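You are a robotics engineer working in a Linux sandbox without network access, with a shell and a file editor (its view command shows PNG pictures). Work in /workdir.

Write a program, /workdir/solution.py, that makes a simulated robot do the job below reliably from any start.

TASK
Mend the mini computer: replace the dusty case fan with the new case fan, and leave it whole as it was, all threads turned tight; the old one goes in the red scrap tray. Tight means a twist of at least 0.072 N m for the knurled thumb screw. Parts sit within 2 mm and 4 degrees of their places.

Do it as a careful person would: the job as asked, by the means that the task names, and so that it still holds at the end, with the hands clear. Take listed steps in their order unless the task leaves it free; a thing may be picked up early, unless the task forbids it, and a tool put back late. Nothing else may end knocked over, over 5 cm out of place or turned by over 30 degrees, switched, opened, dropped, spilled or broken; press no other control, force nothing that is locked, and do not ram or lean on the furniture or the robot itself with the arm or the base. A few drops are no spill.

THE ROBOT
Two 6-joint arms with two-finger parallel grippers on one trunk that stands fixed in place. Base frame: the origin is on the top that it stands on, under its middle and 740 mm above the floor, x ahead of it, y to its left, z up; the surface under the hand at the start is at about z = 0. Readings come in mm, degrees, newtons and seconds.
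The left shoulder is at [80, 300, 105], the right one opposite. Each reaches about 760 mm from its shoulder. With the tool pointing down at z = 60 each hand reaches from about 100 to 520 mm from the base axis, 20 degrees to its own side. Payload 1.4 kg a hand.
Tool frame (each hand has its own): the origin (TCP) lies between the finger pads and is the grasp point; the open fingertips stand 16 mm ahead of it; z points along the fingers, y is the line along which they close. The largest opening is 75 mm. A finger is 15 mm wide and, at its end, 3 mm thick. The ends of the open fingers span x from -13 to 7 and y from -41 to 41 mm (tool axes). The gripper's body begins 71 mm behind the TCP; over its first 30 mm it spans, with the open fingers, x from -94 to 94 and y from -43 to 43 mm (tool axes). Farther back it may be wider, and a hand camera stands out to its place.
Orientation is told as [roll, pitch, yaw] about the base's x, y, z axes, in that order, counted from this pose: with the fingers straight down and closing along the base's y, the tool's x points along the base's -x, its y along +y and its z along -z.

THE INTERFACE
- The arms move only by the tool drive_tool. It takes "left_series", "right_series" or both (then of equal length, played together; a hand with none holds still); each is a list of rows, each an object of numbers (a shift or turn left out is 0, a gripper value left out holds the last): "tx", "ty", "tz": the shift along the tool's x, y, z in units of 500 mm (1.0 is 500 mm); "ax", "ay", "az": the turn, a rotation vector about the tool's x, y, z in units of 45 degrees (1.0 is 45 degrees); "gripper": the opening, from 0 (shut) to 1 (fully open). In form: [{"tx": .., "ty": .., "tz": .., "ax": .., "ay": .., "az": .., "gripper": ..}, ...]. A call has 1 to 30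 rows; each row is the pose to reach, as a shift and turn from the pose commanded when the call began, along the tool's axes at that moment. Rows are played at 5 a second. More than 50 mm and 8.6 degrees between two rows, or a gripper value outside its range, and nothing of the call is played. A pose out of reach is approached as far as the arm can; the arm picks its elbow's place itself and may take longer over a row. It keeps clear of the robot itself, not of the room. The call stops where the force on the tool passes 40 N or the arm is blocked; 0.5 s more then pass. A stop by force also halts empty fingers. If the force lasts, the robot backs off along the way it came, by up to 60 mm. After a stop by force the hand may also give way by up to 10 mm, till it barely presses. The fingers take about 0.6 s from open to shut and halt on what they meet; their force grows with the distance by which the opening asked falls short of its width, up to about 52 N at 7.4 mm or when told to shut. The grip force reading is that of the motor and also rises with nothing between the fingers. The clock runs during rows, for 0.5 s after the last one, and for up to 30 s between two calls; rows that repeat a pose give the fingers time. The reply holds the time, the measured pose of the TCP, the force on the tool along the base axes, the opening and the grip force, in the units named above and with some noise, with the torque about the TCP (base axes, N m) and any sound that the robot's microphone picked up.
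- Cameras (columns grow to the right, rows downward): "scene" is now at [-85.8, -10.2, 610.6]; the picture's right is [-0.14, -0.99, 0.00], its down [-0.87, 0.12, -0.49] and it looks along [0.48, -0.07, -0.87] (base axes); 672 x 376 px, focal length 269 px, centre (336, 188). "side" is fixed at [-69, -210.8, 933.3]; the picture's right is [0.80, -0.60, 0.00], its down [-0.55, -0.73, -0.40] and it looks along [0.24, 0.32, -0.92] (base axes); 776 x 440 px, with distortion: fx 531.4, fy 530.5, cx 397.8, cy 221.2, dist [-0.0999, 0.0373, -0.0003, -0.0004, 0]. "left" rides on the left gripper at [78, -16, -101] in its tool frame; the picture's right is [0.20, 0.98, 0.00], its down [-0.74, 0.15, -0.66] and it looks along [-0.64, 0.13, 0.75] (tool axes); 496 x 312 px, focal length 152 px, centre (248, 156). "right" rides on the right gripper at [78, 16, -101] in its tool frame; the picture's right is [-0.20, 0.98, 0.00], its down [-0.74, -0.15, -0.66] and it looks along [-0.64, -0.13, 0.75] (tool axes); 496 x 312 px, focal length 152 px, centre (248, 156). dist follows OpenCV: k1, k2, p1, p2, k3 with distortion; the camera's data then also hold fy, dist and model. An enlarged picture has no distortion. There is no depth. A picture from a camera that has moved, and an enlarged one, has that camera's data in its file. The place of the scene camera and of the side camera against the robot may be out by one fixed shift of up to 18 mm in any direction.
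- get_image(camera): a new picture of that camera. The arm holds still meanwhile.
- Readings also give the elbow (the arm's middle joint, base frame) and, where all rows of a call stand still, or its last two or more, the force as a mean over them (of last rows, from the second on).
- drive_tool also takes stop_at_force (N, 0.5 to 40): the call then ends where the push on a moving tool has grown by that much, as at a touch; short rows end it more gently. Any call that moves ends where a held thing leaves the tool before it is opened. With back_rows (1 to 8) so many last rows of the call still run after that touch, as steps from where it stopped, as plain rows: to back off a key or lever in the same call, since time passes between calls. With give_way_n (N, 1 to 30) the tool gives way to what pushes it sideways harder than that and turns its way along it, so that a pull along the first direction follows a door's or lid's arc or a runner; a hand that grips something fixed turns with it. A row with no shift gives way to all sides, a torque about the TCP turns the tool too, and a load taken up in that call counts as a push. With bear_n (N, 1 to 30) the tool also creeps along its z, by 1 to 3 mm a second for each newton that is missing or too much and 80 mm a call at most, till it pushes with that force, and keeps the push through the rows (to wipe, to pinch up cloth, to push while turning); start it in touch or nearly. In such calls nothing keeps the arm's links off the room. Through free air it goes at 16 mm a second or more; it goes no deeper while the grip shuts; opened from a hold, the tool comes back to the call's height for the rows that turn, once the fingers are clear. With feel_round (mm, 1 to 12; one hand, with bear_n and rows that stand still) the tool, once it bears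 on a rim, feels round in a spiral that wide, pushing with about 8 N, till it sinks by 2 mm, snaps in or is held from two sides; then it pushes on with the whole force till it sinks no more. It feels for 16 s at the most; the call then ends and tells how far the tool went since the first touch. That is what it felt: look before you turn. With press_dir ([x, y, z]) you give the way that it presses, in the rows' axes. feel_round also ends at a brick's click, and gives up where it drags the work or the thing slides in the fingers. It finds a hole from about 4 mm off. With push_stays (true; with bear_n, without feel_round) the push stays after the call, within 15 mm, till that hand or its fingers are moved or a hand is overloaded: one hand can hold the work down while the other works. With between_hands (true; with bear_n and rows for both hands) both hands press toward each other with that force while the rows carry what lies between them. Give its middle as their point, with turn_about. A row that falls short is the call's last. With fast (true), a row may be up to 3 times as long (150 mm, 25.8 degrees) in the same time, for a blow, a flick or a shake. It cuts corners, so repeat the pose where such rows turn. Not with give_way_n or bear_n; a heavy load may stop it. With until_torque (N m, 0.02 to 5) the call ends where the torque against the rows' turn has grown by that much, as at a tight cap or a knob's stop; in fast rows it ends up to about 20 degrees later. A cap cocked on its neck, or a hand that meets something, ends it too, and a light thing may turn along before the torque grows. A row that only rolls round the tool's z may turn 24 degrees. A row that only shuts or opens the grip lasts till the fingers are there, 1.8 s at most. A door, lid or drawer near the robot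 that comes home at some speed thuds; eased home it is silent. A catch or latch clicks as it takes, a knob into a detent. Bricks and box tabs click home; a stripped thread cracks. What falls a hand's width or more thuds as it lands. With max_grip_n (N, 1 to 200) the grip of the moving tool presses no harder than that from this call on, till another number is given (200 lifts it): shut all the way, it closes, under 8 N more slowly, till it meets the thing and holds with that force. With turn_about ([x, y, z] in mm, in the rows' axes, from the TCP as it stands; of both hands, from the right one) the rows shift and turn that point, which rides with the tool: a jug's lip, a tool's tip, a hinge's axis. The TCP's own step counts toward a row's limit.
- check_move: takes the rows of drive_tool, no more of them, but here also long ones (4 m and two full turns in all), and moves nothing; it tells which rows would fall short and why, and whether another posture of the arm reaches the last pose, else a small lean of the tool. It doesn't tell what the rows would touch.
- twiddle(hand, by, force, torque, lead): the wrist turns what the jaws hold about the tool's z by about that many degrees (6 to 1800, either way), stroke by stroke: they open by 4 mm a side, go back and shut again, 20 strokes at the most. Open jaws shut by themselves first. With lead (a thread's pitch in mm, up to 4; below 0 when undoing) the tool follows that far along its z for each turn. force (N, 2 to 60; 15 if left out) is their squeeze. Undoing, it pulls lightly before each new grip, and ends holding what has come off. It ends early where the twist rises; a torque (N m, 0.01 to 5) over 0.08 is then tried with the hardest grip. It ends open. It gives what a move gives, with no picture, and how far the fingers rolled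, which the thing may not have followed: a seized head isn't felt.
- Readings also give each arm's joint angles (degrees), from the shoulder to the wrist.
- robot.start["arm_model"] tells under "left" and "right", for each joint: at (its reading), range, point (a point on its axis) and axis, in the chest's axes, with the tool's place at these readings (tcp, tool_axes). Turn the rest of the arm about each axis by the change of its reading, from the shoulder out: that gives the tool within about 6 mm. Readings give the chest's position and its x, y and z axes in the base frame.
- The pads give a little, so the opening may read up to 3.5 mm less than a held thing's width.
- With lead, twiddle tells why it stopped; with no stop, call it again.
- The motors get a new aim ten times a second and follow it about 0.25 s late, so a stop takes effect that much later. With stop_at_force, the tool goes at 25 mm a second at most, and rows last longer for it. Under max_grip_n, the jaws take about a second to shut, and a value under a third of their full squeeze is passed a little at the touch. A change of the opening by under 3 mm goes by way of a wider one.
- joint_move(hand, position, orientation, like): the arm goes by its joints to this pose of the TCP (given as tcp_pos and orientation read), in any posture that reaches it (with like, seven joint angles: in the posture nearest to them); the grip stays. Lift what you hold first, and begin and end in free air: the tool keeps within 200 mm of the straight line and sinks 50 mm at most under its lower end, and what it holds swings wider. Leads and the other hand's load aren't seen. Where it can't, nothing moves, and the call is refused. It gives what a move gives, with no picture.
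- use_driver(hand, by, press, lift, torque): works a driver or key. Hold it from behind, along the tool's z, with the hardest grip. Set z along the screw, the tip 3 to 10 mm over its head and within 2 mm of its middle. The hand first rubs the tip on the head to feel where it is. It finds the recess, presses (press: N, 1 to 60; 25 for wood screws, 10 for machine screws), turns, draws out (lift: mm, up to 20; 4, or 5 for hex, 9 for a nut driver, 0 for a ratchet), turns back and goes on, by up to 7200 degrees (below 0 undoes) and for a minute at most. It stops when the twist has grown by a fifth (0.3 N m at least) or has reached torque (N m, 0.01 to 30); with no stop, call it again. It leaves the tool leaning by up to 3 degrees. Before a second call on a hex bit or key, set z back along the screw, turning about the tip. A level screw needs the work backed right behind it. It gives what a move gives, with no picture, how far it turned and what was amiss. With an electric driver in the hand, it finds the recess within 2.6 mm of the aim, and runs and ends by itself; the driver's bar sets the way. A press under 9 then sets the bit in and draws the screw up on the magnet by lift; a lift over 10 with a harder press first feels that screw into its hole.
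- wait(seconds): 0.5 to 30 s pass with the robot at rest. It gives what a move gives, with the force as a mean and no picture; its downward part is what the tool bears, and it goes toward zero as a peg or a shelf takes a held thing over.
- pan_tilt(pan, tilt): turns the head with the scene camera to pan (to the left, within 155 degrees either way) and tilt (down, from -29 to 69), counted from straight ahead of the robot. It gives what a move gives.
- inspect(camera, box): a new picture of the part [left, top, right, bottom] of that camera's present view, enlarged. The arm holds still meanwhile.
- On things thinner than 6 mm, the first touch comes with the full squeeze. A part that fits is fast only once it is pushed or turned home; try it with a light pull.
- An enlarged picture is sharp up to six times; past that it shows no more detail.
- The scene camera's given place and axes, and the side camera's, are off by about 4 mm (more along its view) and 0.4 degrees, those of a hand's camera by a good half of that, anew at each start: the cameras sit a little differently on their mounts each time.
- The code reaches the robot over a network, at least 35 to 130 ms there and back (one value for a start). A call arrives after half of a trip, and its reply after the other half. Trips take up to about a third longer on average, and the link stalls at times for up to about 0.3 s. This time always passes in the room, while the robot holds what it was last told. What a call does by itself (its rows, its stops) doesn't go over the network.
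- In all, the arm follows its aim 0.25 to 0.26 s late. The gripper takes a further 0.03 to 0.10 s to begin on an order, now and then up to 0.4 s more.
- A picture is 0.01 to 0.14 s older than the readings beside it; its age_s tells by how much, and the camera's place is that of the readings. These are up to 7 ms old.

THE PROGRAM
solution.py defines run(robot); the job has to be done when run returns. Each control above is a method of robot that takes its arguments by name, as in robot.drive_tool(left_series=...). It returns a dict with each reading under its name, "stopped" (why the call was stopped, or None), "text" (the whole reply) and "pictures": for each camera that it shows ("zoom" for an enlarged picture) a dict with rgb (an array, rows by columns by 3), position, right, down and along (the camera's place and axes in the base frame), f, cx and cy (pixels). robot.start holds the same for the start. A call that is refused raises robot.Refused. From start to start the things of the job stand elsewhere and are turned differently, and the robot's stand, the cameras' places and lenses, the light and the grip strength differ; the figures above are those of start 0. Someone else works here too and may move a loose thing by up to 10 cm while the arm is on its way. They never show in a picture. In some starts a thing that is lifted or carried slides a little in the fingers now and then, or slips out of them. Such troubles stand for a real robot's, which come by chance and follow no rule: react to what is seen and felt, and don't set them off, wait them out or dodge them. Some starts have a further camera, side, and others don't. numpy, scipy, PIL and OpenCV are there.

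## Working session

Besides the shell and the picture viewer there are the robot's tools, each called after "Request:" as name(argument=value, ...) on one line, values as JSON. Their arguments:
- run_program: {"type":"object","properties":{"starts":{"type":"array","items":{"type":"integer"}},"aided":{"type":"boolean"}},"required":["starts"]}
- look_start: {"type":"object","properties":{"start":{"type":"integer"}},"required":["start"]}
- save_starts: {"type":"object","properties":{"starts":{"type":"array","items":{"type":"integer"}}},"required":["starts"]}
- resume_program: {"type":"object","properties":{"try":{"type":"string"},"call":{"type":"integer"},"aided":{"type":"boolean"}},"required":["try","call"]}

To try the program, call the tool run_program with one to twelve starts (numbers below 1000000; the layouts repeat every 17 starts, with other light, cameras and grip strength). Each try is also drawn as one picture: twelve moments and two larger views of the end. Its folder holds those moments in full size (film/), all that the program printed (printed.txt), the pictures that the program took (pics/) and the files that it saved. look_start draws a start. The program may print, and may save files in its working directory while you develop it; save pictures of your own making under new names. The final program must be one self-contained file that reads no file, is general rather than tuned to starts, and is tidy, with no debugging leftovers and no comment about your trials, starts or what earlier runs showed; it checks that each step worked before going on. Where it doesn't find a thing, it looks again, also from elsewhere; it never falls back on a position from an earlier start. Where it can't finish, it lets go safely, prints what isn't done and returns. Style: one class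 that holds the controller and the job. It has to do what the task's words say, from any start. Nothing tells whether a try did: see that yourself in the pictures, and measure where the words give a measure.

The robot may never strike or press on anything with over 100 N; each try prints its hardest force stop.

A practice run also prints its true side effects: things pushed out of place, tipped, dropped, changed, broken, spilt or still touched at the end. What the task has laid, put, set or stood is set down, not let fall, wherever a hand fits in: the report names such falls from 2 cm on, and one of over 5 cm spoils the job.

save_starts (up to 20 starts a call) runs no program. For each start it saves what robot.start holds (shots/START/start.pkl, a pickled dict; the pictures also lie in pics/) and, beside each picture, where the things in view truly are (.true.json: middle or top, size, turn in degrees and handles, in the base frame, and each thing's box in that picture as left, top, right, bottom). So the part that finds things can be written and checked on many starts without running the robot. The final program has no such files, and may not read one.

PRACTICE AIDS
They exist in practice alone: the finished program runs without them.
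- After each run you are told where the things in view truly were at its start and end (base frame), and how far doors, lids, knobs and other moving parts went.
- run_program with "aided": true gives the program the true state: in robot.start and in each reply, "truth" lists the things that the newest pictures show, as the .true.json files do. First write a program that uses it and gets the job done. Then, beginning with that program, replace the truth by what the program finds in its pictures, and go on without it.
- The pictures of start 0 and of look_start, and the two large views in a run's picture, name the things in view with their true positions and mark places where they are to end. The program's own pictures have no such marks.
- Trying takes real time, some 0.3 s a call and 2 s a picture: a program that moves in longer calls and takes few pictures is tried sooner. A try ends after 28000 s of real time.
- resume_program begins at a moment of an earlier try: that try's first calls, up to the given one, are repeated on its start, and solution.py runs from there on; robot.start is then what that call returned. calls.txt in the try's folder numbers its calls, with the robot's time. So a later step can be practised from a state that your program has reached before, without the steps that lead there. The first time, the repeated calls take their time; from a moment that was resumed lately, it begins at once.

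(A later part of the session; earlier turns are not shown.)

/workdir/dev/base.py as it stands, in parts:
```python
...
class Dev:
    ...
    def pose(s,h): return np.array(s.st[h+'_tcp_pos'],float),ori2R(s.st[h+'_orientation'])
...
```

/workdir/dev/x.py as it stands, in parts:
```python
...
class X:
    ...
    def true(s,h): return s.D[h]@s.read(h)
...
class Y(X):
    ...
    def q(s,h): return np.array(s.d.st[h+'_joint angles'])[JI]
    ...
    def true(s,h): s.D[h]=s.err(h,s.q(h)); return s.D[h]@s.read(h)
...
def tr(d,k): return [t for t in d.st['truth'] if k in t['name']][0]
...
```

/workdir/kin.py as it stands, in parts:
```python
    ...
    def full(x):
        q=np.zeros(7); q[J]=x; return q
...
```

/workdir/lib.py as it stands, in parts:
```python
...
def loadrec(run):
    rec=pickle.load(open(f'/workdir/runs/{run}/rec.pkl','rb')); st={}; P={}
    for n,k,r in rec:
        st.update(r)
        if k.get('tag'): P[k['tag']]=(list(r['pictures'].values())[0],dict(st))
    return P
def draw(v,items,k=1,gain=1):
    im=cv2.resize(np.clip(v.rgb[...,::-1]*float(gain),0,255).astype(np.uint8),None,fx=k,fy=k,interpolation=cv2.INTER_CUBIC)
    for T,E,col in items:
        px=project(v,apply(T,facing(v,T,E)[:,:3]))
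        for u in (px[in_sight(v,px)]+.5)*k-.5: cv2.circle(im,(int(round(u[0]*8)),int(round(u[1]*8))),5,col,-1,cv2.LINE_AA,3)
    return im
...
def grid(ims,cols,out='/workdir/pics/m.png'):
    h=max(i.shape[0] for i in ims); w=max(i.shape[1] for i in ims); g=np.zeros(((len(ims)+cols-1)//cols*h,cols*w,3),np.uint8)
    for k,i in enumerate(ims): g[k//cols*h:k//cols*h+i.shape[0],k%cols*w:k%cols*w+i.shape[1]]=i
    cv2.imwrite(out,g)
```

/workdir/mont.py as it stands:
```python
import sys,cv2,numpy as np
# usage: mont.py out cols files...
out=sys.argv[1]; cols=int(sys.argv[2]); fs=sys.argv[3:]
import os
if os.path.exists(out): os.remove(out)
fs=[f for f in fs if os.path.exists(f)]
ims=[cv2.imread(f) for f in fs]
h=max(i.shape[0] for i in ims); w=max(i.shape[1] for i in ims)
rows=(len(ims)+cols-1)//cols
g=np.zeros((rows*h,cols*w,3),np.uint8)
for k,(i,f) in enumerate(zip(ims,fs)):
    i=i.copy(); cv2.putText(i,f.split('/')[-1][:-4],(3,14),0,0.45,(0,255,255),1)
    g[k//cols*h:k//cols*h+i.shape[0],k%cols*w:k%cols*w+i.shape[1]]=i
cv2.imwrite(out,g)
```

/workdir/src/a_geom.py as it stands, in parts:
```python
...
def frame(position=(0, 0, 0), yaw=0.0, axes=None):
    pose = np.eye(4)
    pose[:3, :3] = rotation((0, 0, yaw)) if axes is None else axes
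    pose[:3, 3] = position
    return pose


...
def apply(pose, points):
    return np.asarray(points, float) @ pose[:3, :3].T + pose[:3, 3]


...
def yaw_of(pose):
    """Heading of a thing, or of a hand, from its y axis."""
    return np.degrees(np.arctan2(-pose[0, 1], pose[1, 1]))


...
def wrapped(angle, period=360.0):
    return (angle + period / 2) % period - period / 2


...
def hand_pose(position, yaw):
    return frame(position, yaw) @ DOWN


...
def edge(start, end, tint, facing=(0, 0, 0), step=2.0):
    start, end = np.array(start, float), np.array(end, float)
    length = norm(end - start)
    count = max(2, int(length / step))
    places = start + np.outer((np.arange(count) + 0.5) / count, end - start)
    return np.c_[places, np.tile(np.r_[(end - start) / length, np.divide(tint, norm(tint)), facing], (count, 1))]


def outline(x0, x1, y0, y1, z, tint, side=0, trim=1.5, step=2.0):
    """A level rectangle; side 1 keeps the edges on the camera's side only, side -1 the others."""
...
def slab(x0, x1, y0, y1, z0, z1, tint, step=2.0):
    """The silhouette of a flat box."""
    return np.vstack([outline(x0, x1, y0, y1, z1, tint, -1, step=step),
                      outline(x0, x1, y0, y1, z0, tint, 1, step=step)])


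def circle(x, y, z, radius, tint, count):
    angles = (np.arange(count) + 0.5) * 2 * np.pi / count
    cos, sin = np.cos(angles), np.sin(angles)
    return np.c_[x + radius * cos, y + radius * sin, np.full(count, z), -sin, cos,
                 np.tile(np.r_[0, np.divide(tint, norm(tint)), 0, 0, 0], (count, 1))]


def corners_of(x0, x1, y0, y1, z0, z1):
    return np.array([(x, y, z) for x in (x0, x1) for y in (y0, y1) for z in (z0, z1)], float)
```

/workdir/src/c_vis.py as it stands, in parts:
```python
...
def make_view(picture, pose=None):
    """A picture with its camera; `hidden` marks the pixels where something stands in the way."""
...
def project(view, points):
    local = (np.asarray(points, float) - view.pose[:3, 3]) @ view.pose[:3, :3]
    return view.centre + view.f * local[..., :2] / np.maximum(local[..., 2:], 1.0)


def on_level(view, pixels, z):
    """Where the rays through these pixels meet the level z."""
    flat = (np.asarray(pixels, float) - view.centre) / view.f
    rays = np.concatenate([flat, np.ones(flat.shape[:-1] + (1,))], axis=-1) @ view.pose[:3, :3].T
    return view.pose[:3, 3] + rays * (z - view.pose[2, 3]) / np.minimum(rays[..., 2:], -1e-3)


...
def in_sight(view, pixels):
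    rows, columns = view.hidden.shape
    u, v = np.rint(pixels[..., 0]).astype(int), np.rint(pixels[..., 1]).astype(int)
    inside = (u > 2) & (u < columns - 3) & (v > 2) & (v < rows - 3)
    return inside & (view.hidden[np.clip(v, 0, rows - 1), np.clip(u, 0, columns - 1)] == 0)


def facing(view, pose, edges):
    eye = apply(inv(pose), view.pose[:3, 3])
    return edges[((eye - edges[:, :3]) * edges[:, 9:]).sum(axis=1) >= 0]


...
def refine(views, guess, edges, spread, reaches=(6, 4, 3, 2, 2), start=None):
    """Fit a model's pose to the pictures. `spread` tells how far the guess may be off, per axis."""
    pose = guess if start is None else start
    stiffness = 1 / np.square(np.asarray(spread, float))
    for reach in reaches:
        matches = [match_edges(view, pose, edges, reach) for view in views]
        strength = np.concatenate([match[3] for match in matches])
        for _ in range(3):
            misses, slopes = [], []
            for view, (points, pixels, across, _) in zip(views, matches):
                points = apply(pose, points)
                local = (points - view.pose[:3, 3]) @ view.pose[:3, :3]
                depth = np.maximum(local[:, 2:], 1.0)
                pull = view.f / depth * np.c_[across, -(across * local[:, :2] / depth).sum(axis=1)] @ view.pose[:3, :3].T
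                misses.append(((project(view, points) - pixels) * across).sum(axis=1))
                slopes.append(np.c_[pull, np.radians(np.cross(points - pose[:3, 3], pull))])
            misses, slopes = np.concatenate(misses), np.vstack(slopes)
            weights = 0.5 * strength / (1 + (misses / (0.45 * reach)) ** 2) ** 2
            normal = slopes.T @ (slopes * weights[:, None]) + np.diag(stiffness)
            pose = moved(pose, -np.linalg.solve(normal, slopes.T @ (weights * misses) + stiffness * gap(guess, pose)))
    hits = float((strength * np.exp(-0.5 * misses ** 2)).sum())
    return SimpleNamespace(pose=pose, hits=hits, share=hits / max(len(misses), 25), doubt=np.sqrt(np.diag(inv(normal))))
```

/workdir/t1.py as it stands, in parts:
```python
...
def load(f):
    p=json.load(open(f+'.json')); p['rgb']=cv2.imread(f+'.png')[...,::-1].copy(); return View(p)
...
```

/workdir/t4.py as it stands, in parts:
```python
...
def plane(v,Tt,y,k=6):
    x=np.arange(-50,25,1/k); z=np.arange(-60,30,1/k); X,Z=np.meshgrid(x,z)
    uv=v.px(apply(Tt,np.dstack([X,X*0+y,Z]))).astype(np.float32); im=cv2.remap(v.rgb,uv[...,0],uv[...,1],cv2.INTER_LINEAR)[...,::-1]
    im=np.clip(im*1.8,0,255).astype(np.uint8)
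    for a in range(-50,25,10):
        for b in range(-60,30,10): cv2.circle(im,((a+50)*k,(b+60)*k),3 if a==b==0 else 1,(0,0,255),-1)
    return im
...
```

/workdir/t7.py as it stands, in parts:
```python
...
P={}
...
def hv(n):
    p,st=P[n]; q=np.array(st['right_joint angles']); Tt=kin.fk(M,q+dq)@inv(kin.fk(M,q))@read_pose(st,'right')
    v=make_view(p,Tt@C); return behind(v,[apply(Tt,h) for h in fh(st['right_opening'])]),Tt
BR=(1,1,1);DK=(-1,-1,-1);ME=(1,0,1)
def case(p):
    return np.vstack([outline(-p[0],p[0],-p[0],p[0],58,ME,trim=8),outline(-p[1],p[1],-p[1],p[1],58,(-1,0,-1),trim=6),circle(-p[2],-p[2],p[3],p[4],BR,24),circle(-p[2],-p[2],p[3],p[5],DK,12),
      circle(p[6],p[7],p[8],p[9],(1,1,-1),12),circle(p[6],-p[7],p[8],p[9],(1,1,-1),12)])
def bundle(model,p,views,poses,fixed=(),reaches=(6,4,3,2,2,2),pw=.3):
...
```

View /workdir/pics/m.png

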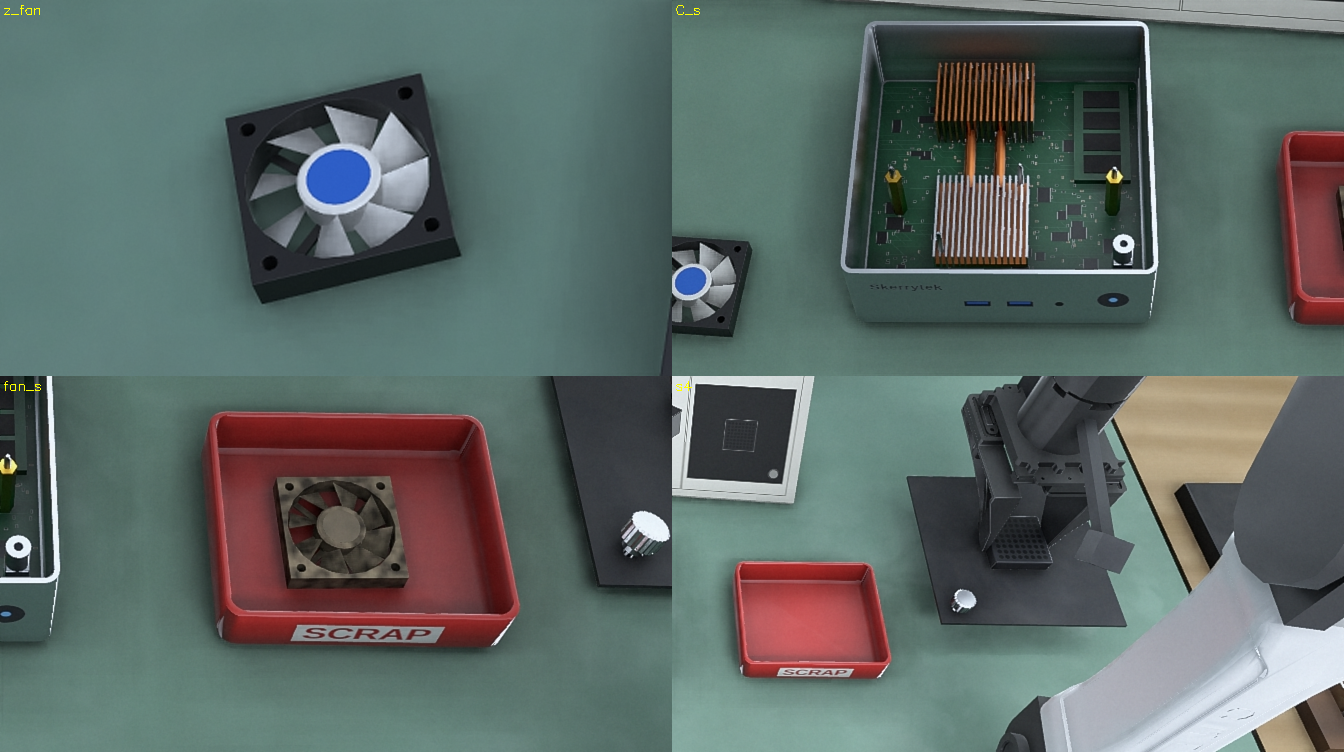

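```bash
cd /workdir && cat > t9.py <<'E'
from t7 import *
names,poses=pickle.load(open('cp.pkl','rb'))
pc=[75,72.65,59,58,5.1,1.66,-12,56,42.5,3.9]
CASE=case(pc)[:-24]
OR=(1,0,-1); BL=(-1,0,1); WH=(0,1,1); DU=(1,0.2,0)
def duct(p):
    x0,x1,y0,y1,z,cx,cy,r,a0,a1,a2,w0,w1,ay,hr=p
    W=(0,.5,1); pts=[(a0,ay-w0),(a1,ay-w0),(a1,ay-w1),(a2,ay),(a1,ay+w1),(a1,ay+w0),(a0,ay+w0)]
    return np.vstack([outline(x0,x1,y0,y1,z,(1,.3,0),step=3),circle(cx,cy,z,r,(-1,-.3,0),40),circle(cx-20,cy+20,z,hr,(-1,-.3,0),10),circle(cx+20,cy-20,z,hr,(-1,-.3,0),10)]+[edge((*a,z),(*b,z),W,step=3) for a,b in zip(pts,pts[1:]+pts[:1])])
def bridge(p):
    cx,w,l,z,sw,sl,sz,hy,hr,zb,cy=p
    return np.vstack([outline(cx-w,cx+w,cy-l,cy+l,z,(-.3,0,1),step=3),slab(cx-sw,cx+sw,cy-sl,cy+sl,z,sz,(0,0,-1),step=3),circle(cx,cy+hy,z,hr,(.3,0,-1),10),circle(cx,cy-hy,z,hr,(.3,0,-1),10)])
def fan(p):
    cx,cy,w,z,h,hr,R,hub,hz=p
    return np.vstack([outline(cx-w,cx+w,cy-w,cy+w,z,DU),circle(cx,cy,z,R,(-1,-1,-1),40),circle(cx,cy,hz,hub,(1,1,1),24)]+[circle(cx+a*h,cy+b*h,z,hr,DK,8) for a in (1,-1) for b in (1,-1)])
ims=[]
for f,p0,ns in ((duct,[-49,66,-15,39,40,-22,12,17.7,20,40,56.5,4.7,12,12,2.2],['10A_w0','10A_w1','10A_z0','10A_z1','10duct_gw']),
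   (bridge,[-12,19,64,46,12,40,56,56,2.2,42.5,0],['09in0','09in1','09in2','09in3','10bridge_gw']),
   (fan,[-22,12,25,30,20,2,23,10,30],['11B_w0','11B_w1','11B_z0','11B_z1','11fan_gw'])):
    V=[hv(n)[0] for n in ns]; m=lambda p: np.vstack([CASE,f(p)])
    poses=[refine([v],T,m(p0),[5,5,5,2,2,2],(12,8,6,4)).pose for v in V]
    p,poses=bundle(m,p0,V,poses)
    ims+=[draw(V[i],[(poses[i],m(p),(255,0,255))],1.5) for i in (0,3)]
grid(ims,2)
E
time python3 t9.py
```

```text
[-48.96  65.45 -14.83  39.09  40.09 -22.04  12.1   17.73  19.8   39.71  56.27   4.8   12.6   12.23   2.01] rms 0.2 [0.9, 0.91, 0.95, 0.91, 0.88]
[-12.09  19.2   64.12  45.85  11.68  39.44  55.83  55.94   2.29  42.5    0.25] rms 0.22 [0.84, 0.86, 0.95, 0.86, 0.91]
[-21.99  12.16  25.07  29.92  20.02   1.82  22.98  10.45  29.16] rms 0.21 [0.88, 0.89, 0.94, 0.87, 0.92]
real	0m6.640s
user	0m9.525s
sys	0m0.199s
```

View /workdir/pics/m.png

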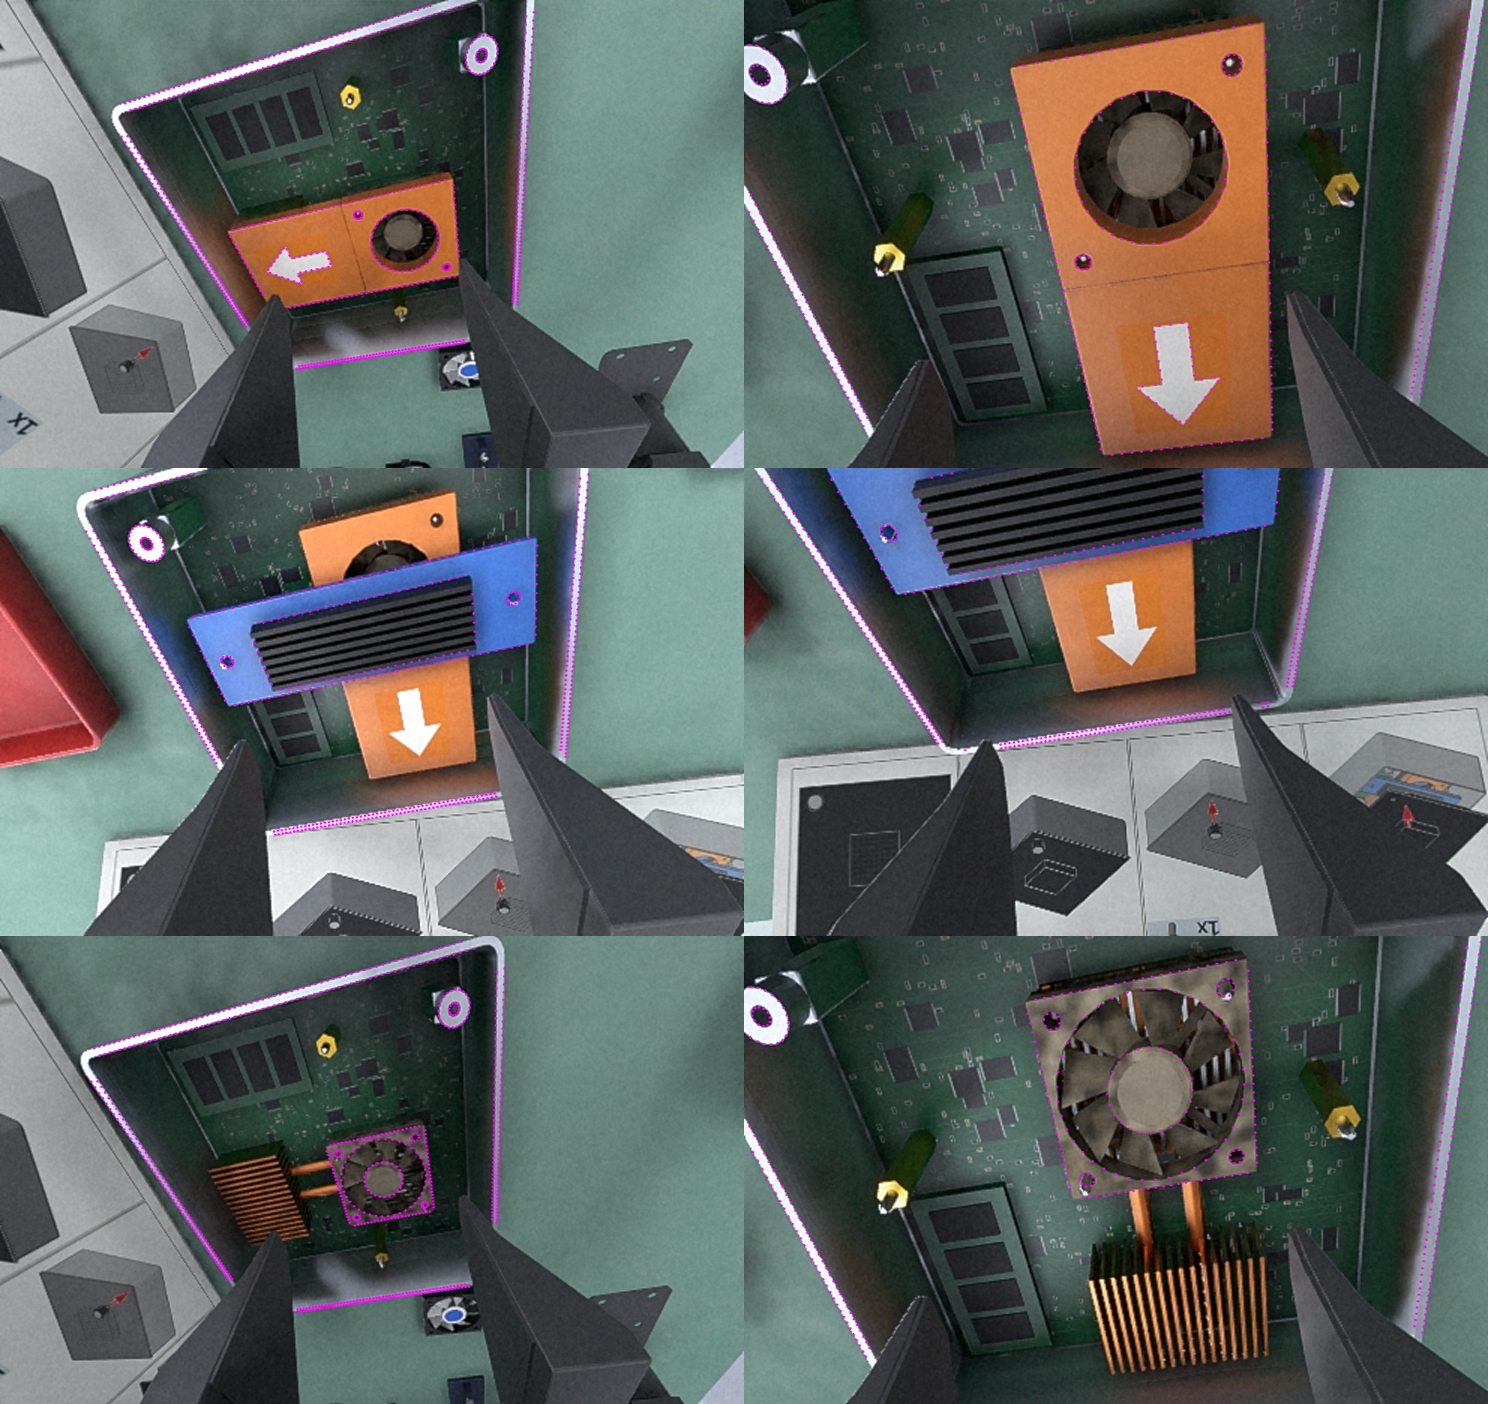

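```bash
cd /workdir && ls runs/007_start3 | tr '\n' ' '; python3 mont.py pics/m.png 3 runs/012_start3/z0.png runs/012_start3/z20.png runs/012_start3/right_v1.png runs/013_start3/right_v1.png runs/009_start3/g0.png runs/009_start3/g1.png runs/009_start3/g2.png runs/004_start10/left_a3.png runs/004_start16/right_a5.png
```

```text
calls.txt film film.png log.txt pics printed.txt rec.pkl right_cal.png right_v1.png right_v10.png right_v11.png right_v12.png right_v13.png right_v14.png right_v15.png right_v16.png right_v17.png right_v18.png right_v19.png right_v2.png right_v20.png right_v21.png right_v22.png right_v23.png right_v3.png right_v4.png right_v5.png right_v6.png right_v7.png right_v8.png right_v9.png s1.png s2.png s3.png s4.png s5.png s6.png s7.png s8.png solution.py 
```

View /workdir/pics/m.png

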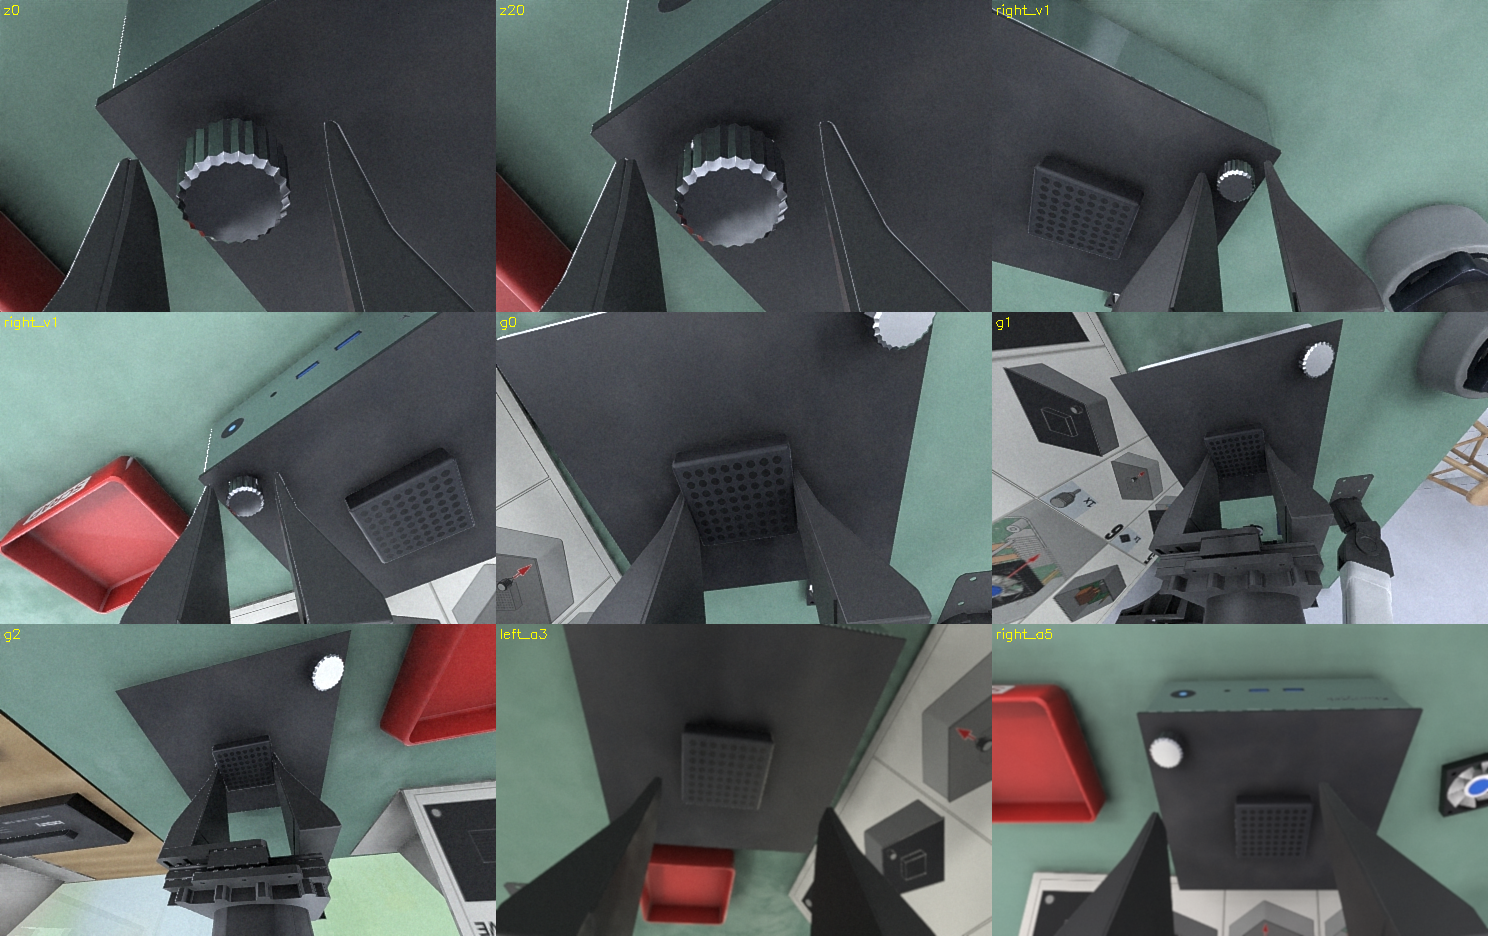

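```bash
cd /workdir && cat > t10.py <<'E'
from t7 import *
DKG=(-.3,-1,-.3)
def lid(p):
    w,z,zb,bw,bz,pitch,r=p
    return np.vstack([slab(-w,w,-w,w,zb,z,DKG,step=3)]+[circle((i-3.5)*pitch,(j-3.5)*pitch,bz,r,DK,4) for i in range(8) for j in range(8)])
P.update({'07'+k:v for k,v in loadrec('007_start3').items()})
ims=[]
ns=['07right_v1','07right_v2','07right_v3','07right_v4','07right_v5','07right_v6','07right_v9','09right_v1','09right_v2']
V=[hv(n)[0] for n in ns]; p0=[75,60,58,24,73,5.25,1.8]
poses=[max((refine([v],frame((265+a,30+b,0)),lid(p0)[:-256],[5,5,5,2,2,2],(12,8,6,4,3)) for a in(-2,2) for b in (-2,2)),key=lambda r:r.hits).pose for v in V]
p,poses=bundle(lid,p0,V,poses,fixed=[0,1])
ims+=[draw(V[i],[(poses[i],lid(p),(255,0,255))],1.5) for i in (0,7)]
RED=(1,-1,0)
def tray(p):
    w,l,z,wi,li=p
    return np.vstack([outline(-w,w,-l,l,z,(1,-.6,0),side=-1,trim=9),outline(-wi,wi,-li,li,0,(1,-.6,0),side=1,trim=9)])
ns=['11fan_p']; V=[hv(n)[0] for n in ns]; v=make_view(P['11fan_s'][0]); v.pose[:3,3]+=(10,7.5,-14); V.append(v); p0=[50,60,30,49,59]
poses=[max((refine([v],frame((240+a,-175+b,0)),tray(p0),[8,8,8,1,1,2],(24,16,12,8,6,4,3)) for a in(-16,-8,0,8,16) for b in (-16,-8,0,8,16)),key=lambda r:r.hits).pose for v in V]
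p,poses=bundle(tray,p0,V,poses,fixed=[1,2]); print([q[:3,3] for q in poses])
ims+=[draw(V[i],[(poses[i],tray(p),(255,0,255))],1.5 if i==0 else 1.1) for i in (0,1)]
j=json.load(open('runs/002_start16/pics/007_zoom.json')); j['rgb']=cv2.imread('runs/002_start16/z_fan.png')[...,::-1]; v=make_view(j)
def nfan(p):
    w,z,r,lz,hub,hz=p
    return np.vstack([slab(-w,w,-w,w,0,z,DK),circle(0,0,lz,r,(-1,-.3,.3),32),circle(0,0,hz,hub,BR,24)]+[circle(a*20,b*20,z,1.8,DK,8) for a in (1,-1) for b in (1,-1)])
p0=[25,10,8,9.5,10.4,9.2]; c=on_level(v,[338,177],10)
T0=max((refine([v],frame((c[0],c[1],0),y),nfan(p0),[8,8,20,.5,.5,20],(24,16,12,8,6,4,3)) for y in range(0,90,10)),key=lambda r:r.hits).pose
p,poses=bundle(nfan,p0,[v],[T0],fixed=[0,1]); ims.append(draw(v,[(poses[0],nfan(p),(255,0,255))],1.1))
ims.append(cv2.resize(cv2.imread('runs/002_start16/z_pc.png'),None,fx=1.1,fy=1.1))
grid(ims,2)
E
time python3 t10.py
```

```text
[75.   60.   57.96 24.   72.38  5.29  1.6 ] rms 0.17 [0.97, 0.92, 0.92, 0.9, 0.93, 0.93, 0.92, 0.98, 0.98]
[50.   60.   30.   49.   60.28] rms 0.12 [0.99, 0.99]
[array([ 240.37, -175.08,   -3.5 ]), array([ 261.35, -168.42,  -12.  ])]
[25.   10.    7.97  9.9  10.46  9.1 ] rms 0.17 [0.85]
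real	0m5.175s
user	0m6.038s
sys	0m0.229s
```

View /workdir/pics/m.png

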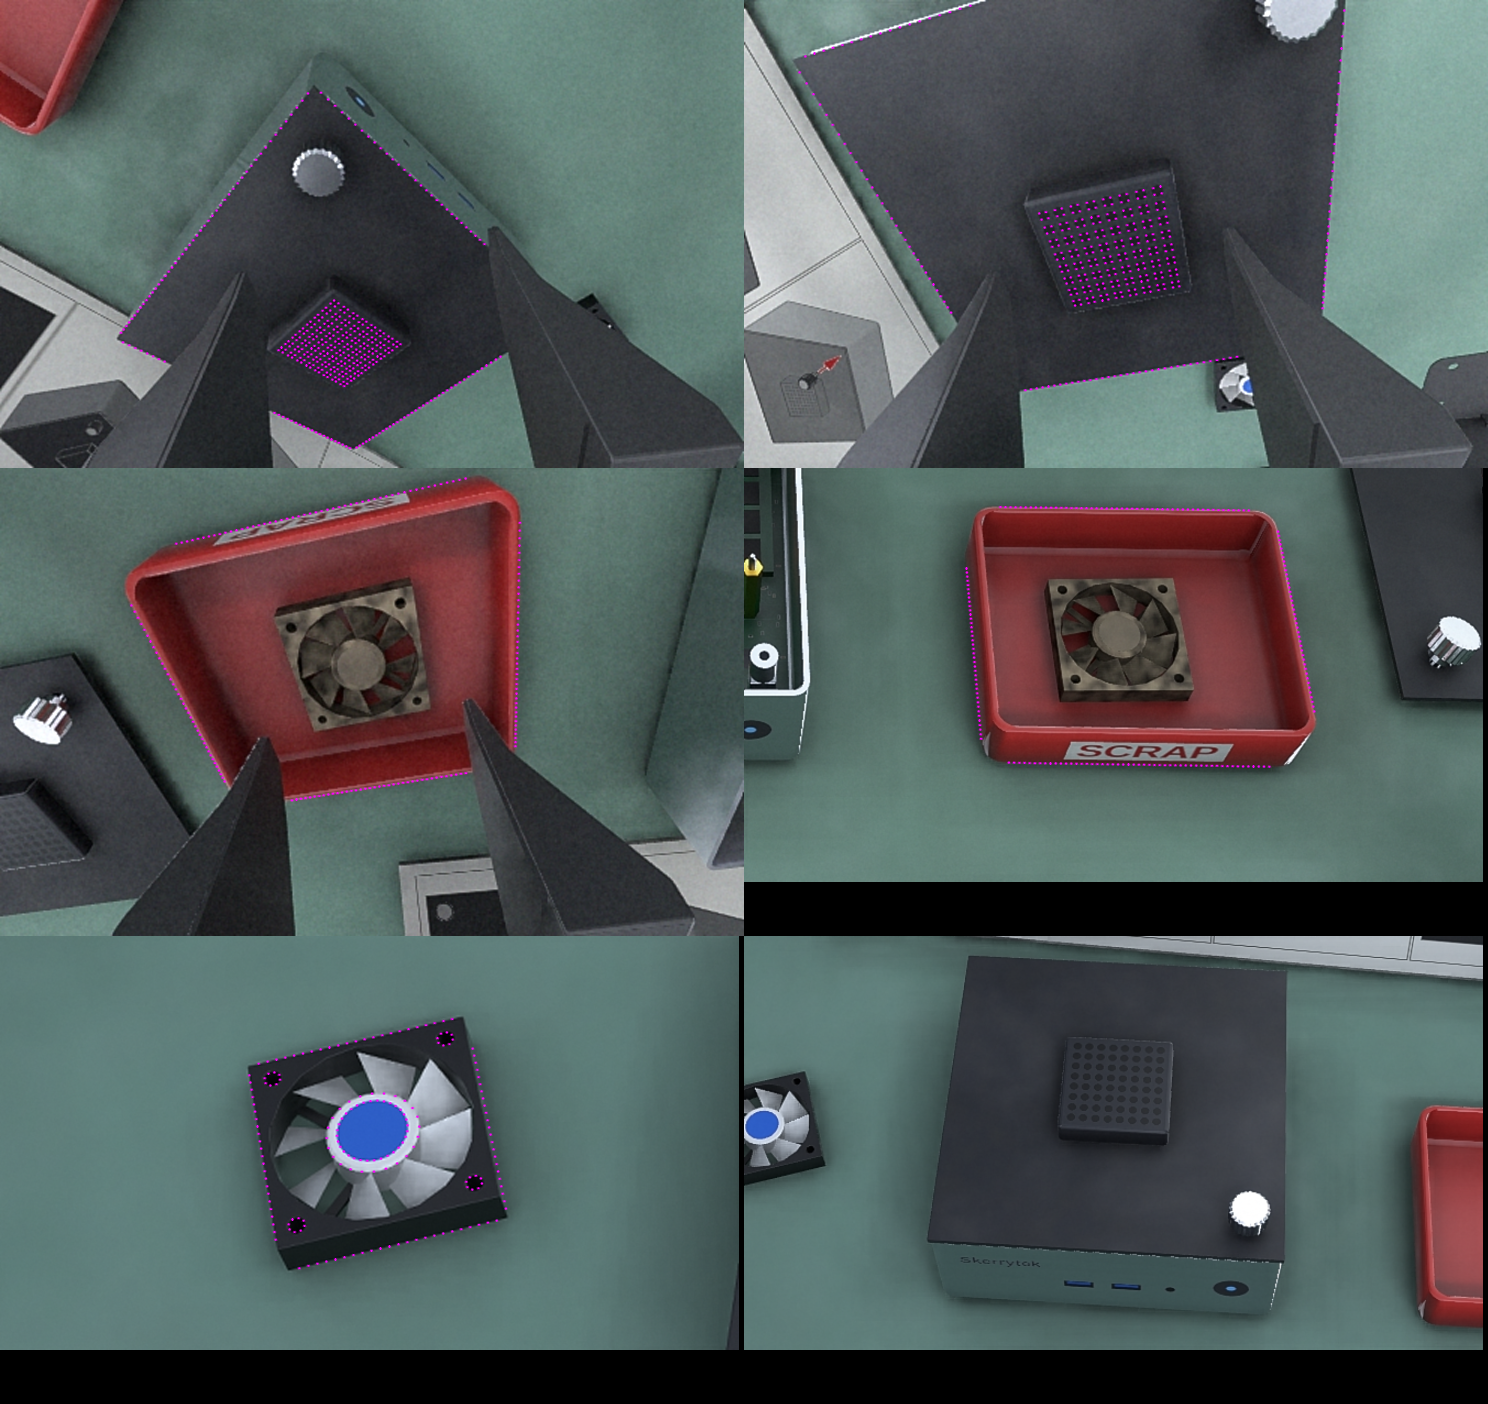

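```bash
cd /workdir && cat > src/b_models.py <<'E'
# ---------------------------------------------------------------- the things
# Each thing has its origin in the middle of its underside. The case's x points away from its ports.

BRIGHT, DARK = (1, 1, 1), (-1, -1, -1)
SCREW_AT = (-59.0, -59.0)      # the thumb screw's axis in the case and in the lid
SCREW_TOP = 76.0               # height of its head when it is tight
SCREW_WIDTH = 16.5
THREAD, PITCH = 4.1, 0.7       # how far it rises till it is free, and how far in one turn
FINGERTIP = 17.0               # how far the fingers reach beyond the TCP


def thing(name, size, symmetry, edges, details=(), seat=None, width=None, grip_z=None, grip_yaws=()):
    """`edges` serve to find it, `details` sharpen the fit; `pose` is where it was last seen."""
    return SimpleNamespace(name=name, size=np.array(size, float), symmetry=symmetry, edges=np.vstack(edges),
                           all_edges=np.vstack([*edges, *details]), seat=seat and frame(seat), width=width,
                           grips=[hand_pose((0, 0, grip_z), yaw) for yaw in grip_yaws], pose=None, seated=False)


def make_case():
    rim = [outline(-75, 75, -75, 75, 58, (1, 0, 1), trim=8, step=3),
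           outline(-72.65, 72.65, -72.65, 72.65, 58, (-1, 0, -1), trim=6, step=3)]
    return thing("computer", (150, 150, 58), 360, rim + [circle(*SCREW_AT, 58, 5.1, BRIGHT, 24)],
                 [circle(*SCREW_AT, 58, 1.66, DARK, 12)])


def make_lid():
    dots = [circle(5.27 * (i - 3.5), 5.27 * (j - 3.5), 20.4, 1.6, DARK, 4)
            for i in range(8) for j in range(8) if {i, j} & {0, 7}]
    return thing("lid", (150, 150, 21), 360, [slab(-75, 75, -75, 75, 6, 8, (-0.3, -1, -0.3), step=3)], dots,
                 seat=(0, 0, 52), width=48, grip_z=28, grip_yaws=(0, 90, 180, 270))


def make_bridge():
    edges = [outline(-19.1, 19.1, -64.1, 64.1, 3.4, (-0.5, 0, 1), step=3),
             slab(-11.7, 11.7, -39.5, 39.5, 3.4, 13.4, (0, 0, -1), step=3)]
    return thing("drive bridge", (38, 128, 13.5), 180, edges, [circle(0, y, 3.4, 2.3, (0.3, 0, -1), 10) for y in (-56, 56)],
                 seat=(-12, 0, 42.5), width=24, grip_z=22.5, grip_yaws=(90, 270))


def make_duct():
    arrow = [(11.6, -4.8), (31.5, -4.8), (31.5, -12.6), (48.1, 0), (31.5, 12.6), (31.5, 4.8), (11.6, 4.8)]
    edges = [outline(-57.2, 57.2, -27, 27, 10, (1, 0, 0), step=3), circle(-30.2, 0, 10, 17.7, (-1, 0, 0), 40)]
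    edges += [edge((*a, 10), (*b, 10), (0, 0.5, 1), step=3) for a, b in zip(arrow, arrow[1:] + arrow[:1])]
    holes = [circle(-30.2 + d, -d, 10, 2.0, (-1, 0, 0), 10) for d in (-20, 20)]
    return thing("air duct", (115, 54, 10), 360, edges, holes,
                 seat=(8.2, 12, 30), width=54, grip_z=19.5, grip_yaws=(0, 180))


def make_fan(name, edges):
    holes = [circle(x, y, 10, 1.8, DARK, 8) for x in (-20, 20) for y in (-20, 20)]
    return thing(name, (50, 50, 10), 90, edges, holes,
                 seat=(-22, 12, 20), width=50, grip_z=19.5, grip_yaws=(0, 90, 180, 270))


def make_old_fan():
    return make_fan("dusty fan", [outline(-25, 25, -25, 25, 10, (1, 1, 0)), circle(0, 0, 10, 23, DARK, 40),
                                  circle(0, 0, 9.2, 10.45, BRIGHT, 24)])


def make_new_fan():
    return make_fan("new fan", [slab(-25, 25, -25, 25, 0, 10, DARK), circle(0, 0, 9.9, 8, (-1, -0.3, 0.3), 32),
                                circle(0, 0, 9.2, 10.45, BRIGHT, 24)])


def make_tray():
    red = (1, -0.6, 0)
    return thing("scrap tray", (100, 120, 30), 180, [outline(-49.4, 49.4, -59.4, 59.4, 29.4, red, -1, trim=9, step=3),
                                                     outline(-49.4, 49.4, -59.4, 59.4, 1, red, 1, trim=9, step=3)])


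def finger_edges(opening):
    """The outline of the open fingers as the hand's camera sees it, in the tool frame."""
    inner = [(-29.3, 0, -15.8), (-17.9, 0, 0.64), (-5.46, 0, 14.2), (5.5, 0, 14.2)]
    tip = [(5.56, 1.2, 14.2), (5.56, 2.2, 14.2)]
    outer = [(5.23, 3.3, 11.7), (5.16, 7.71, -12.32), (5.34, 16.43, -33.8)]
    edges = []
    for side in (1, -1):
        for line, step in ((inner, 1.5), (tip, 0.25), (outer, 1.5)):
            line = ((np.array(line) + (0, opening / 2, 0)) * (1, side, 1))[::-side]
            edges += [edge(a, b, DARK, step=step) for a, b in zip(line, line[1:])]
    return np.vstack(edges)


def finger_hulls(opening):
    """Convex bodies that cover the fingers and the gripper, in the tool frame."""
    sections = [(15, -6, 3.5), (-12, -27, 8), (-70, -67, 33)]
    hulls = [corners_of(-94, 30, -70, 70, -100, -71)]
    for side in (1, -1):
        rings = [[(x, side * (opening / 2 + y), z) for x in (back, 6) for y in (0, thick)] for z, back, thick in sections]
        hulls += [np.array(a + b) for a, b in zip(rings, rings[1:])]
    return hulls


def hull_of(item, pose):
    x, y, z = item.size
    return apply(pose, corners_of(-x / 2, x / 2, -y / 2, y / 2, 0, z))


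E
cat >> src/c_vis.py <<'E'
def sweep(view, guess, edges, radius, turns, cell, count):
    """The most promising poses among shifts and turns of the guess within its own plane."""
    edges = edges[::max(1, len(edges) // 110)]
    shifts = int(radius / cell) + 1
    margin = int(norm(edges[:, :2], axis=1).max() / cell) + 3
    x, y = cell * (np.indices((2 * (shifts + margin) + 1,) * 2) - shifts - margin)
    scale = view.f / norm(guess[:3, 3] - view.pose[:3, 3])
    blurred = cv2.GaussianBlur(view.smooth, (0, 0), max(0.3, 0.35 * cell * scale))
    plans = {}
    for z, *tint in np.unique(edges[:, [2, 6, 7, 8]], axis=0):
        pixels = project(view, apply(guess, np.dstack([x, y, np.full(x.shape, z)])))
        plan = cv2.remap(blurred, pixels.astype(np.float32), None, cv2.INTER_LINEAR) @ np.float32(tint)
        plans[(z, *tint)] = np.where(in_sight(view, pixels), plan, np.float32("nan"))
    size = 2 * shifts + 1
    scores = np.zeros((len(turns), size, size), np.float32)
    for score, turn in zip(scores, turns):
        for row in facing(view, guess @ frame(yaw=turn), edges):
            inward = np.array([-row[4], row[3], 0]) * cell
            (a, b, _), (c, d, _) = np.rint(apply(frame(yaw=turn), row[:3] + [inward, -inward]) / cell).astype(int) + margin
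            plan = plans[tuple(row[[2, 6, 7, 8]])]
            score += np.nan_to_num(np.clip(plan[a:a + size, b:b + size] - plan[c:c + size, d:d + size], -8, 25))
    poses = []
    for _ in range(count):
        k, i, j = np.unravel_index(scores.argmax(), scores.shape)
        poses.append(guess @ frame((cell * (i - shifts), cell * (j - shifts), 0), turns[k]))
        scores[max(0, k - 2):k + 3, max(0, i - 2):i + 3, max(0, j - 2):j + 3] = -np.inf
    return poses


def find(views, item, guess, radius, turn, height=3.0, tilt=1.5):
    """The best fit of a thing within about `radius` mm and `turn` degrees of the guess."""
    view = views[0]
    cell = float(np.clip(radius / 8, 1.5, 3.0))
    turn = min(turn, item.symmetry / 2)
    turns = np.linspace(-turn, turn, 2 * int(np.radians(turn) * item.size.max() / (4 * cell) + 0.7) + 1) * (turn > 2)
    spread = (radius, radius, height, tilt, tilt, turn)
    wide = int(np.clip((cell + height / 2) * view.f / norm(guess[:3, 3] - view.pose[:3, 3]) + 2, 4, 16))
    fits = [refine(views, guess, item.edges, spread, (wide, (wide + 3) // 2, 3, 2), start)
            for start in sweep(view, guess, item.edges, radius, turns, cell, 3 if radius < 10 else 8)]
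    rough = max(fits, key=lambda fit: fit.hits)
    fit = refine(views, guess, item.all_edges, spread, (3, 2, 2), rough.pose)
    fit.share = max(fit.share, rough.share)
    return fit


E
sed -i 's/doubt=np.sqrt(np.diag(inv(normal))))/doubt=inv(normal))/' src/c_vis.py
cat > t11.py <<'E'
from lib import *
import time
lid,fan,tray=make_lid(),make_new_fan(),make_tray()
for s in range(17):
    st=pickle.load(open(f'shots/{s}/start.pkl','rb')); v=make_view(st['pictures']['scene']); tr={t['name']:t for t in json.load(open(glob.glob(f'shots/{s}/pics/*scene*.true.json')[0]))['things']}
    out=[]
    for it,z,n in ((lid,52,'mini computer lid'),(fan,0,'new case fan'),(tray,0,'red scrap tray')):
        t=time.time(); f=find([v],it,frame((220,0,z)),330,45 if it is lid else 180,height=12,tilt=.4)
        out.append(f"{(f.pose[:3,3]-np.r_[tr[n]['centre'][:2],z]).round(0)} {wrapped(yaw_of(f.pose)-tr[n]['yaw'],90):.0f} {f.share:.2f} {time.time()-t:.1f}s")
    print(s,' | '.join(out))
E
python3 t11.py
```

```text
0 [ 7. -9.  5.] -0 1.00 0.4s | [ 7. -9.  3.] -1 0.85 0.3s | [ 11. -13.   1.] 0 0.98 0.6s
1 [ 5. -7. -2.] -0 0.99 0.5s | [ 4. -8.  2.] -1 0.82 0.2s | [  6. -10.  -2.] -0 0.98 0.6s
2 [-2. 10.  8.] 0 0.91 0.5s | [-3. 10.  7.] -1 0.82 0.3s | [-0.  7.  7.] 0 0.99 0.6s
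3 [8. 2. 7.] 0 0.88 0.4s | [8. 2. 6.] -0 0.80 0.2s | [13. -2.  2.] 0 0.98 0.6s
4 [-6. -9.  3.] -0 0.99 0.5s | [-9. -9. 11.] -0 0.80 0.2s | [ -5. -13.  -0.] -1 0.97 0.5s
5 [-6.  5.  7.] -0 0.98 0.5s | [-7.  5.  8.] -0 0.86 0.2s | [ 1. -4. -4.] -0 0.98 0.7s
6 [-5.  1.  7.] 0 1.00 0.5s | [-5.  1.  4.] 0 0.83 0.2s | [ 1. -4.  1.] 0 0.99 0.6s
7 [-2.  9. -5.] -0 0.99 0.4s | [-5.  6.  6.] -1 0.82 0.2s | [-4.  8. -0.] -0 0.89 0.5s
8 [-7.  5. 15.] 0 0.99 0.4s | [-9.  4. 17.] 0 0.86 0.2s | [-3.  2. 14.] 1 0.95 0.6s
9 [-9. -5.  5.] 0 0.99 0.5s | [-9. -6.  5.] -1 0.87 0.2s | [ -3. -10.  -4.] 0 0.99 0.6s
10 [14.  3. 13.] -0 0.99 0.5s | [16.  5. 10.] -2 0.77 0.2s | [18. -0.  8.] -0 0.98 0.6s
11 [11.  4.  6.] 0 0.93 0.5s | [10.  2.  5.] 1 0.85 0.2s | [17.  0. -1.] 0 0.99 0.6s
12 [-2.  1. 11.] 0 0.89 0.5s | [-2.  2.  5.] -1 0.79 0.2s | [ 3. -2.  3.] 0 0.96 0.6s
13 [ 2. 13. 10.] 0 1.00 0.5s | [ 1. 12.  9.] 1 0.88 0.2s | [11.  7.  0.] 0 0.99 0.6s
14 [-7. -2. 19.] -0 0.99 0.5s | [-3.  3. 10.] -2 0.76 0.2s | [-2. -8. 10.] 0 0.99 0.5s
15 [ 4. 11.  8.] 0 0.91 0.5s | [ 3. 11.  8.] 0 0.80 0.2s | [7. 7. 5.] -0 1.00 0.6s
16 [-10.  -7.  14.] -0 0.82 0.4s | [-7. -7.  8.] -0 0.81 0.2s | [ -5. -12.   9.] -0 0.99 0.5s
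```

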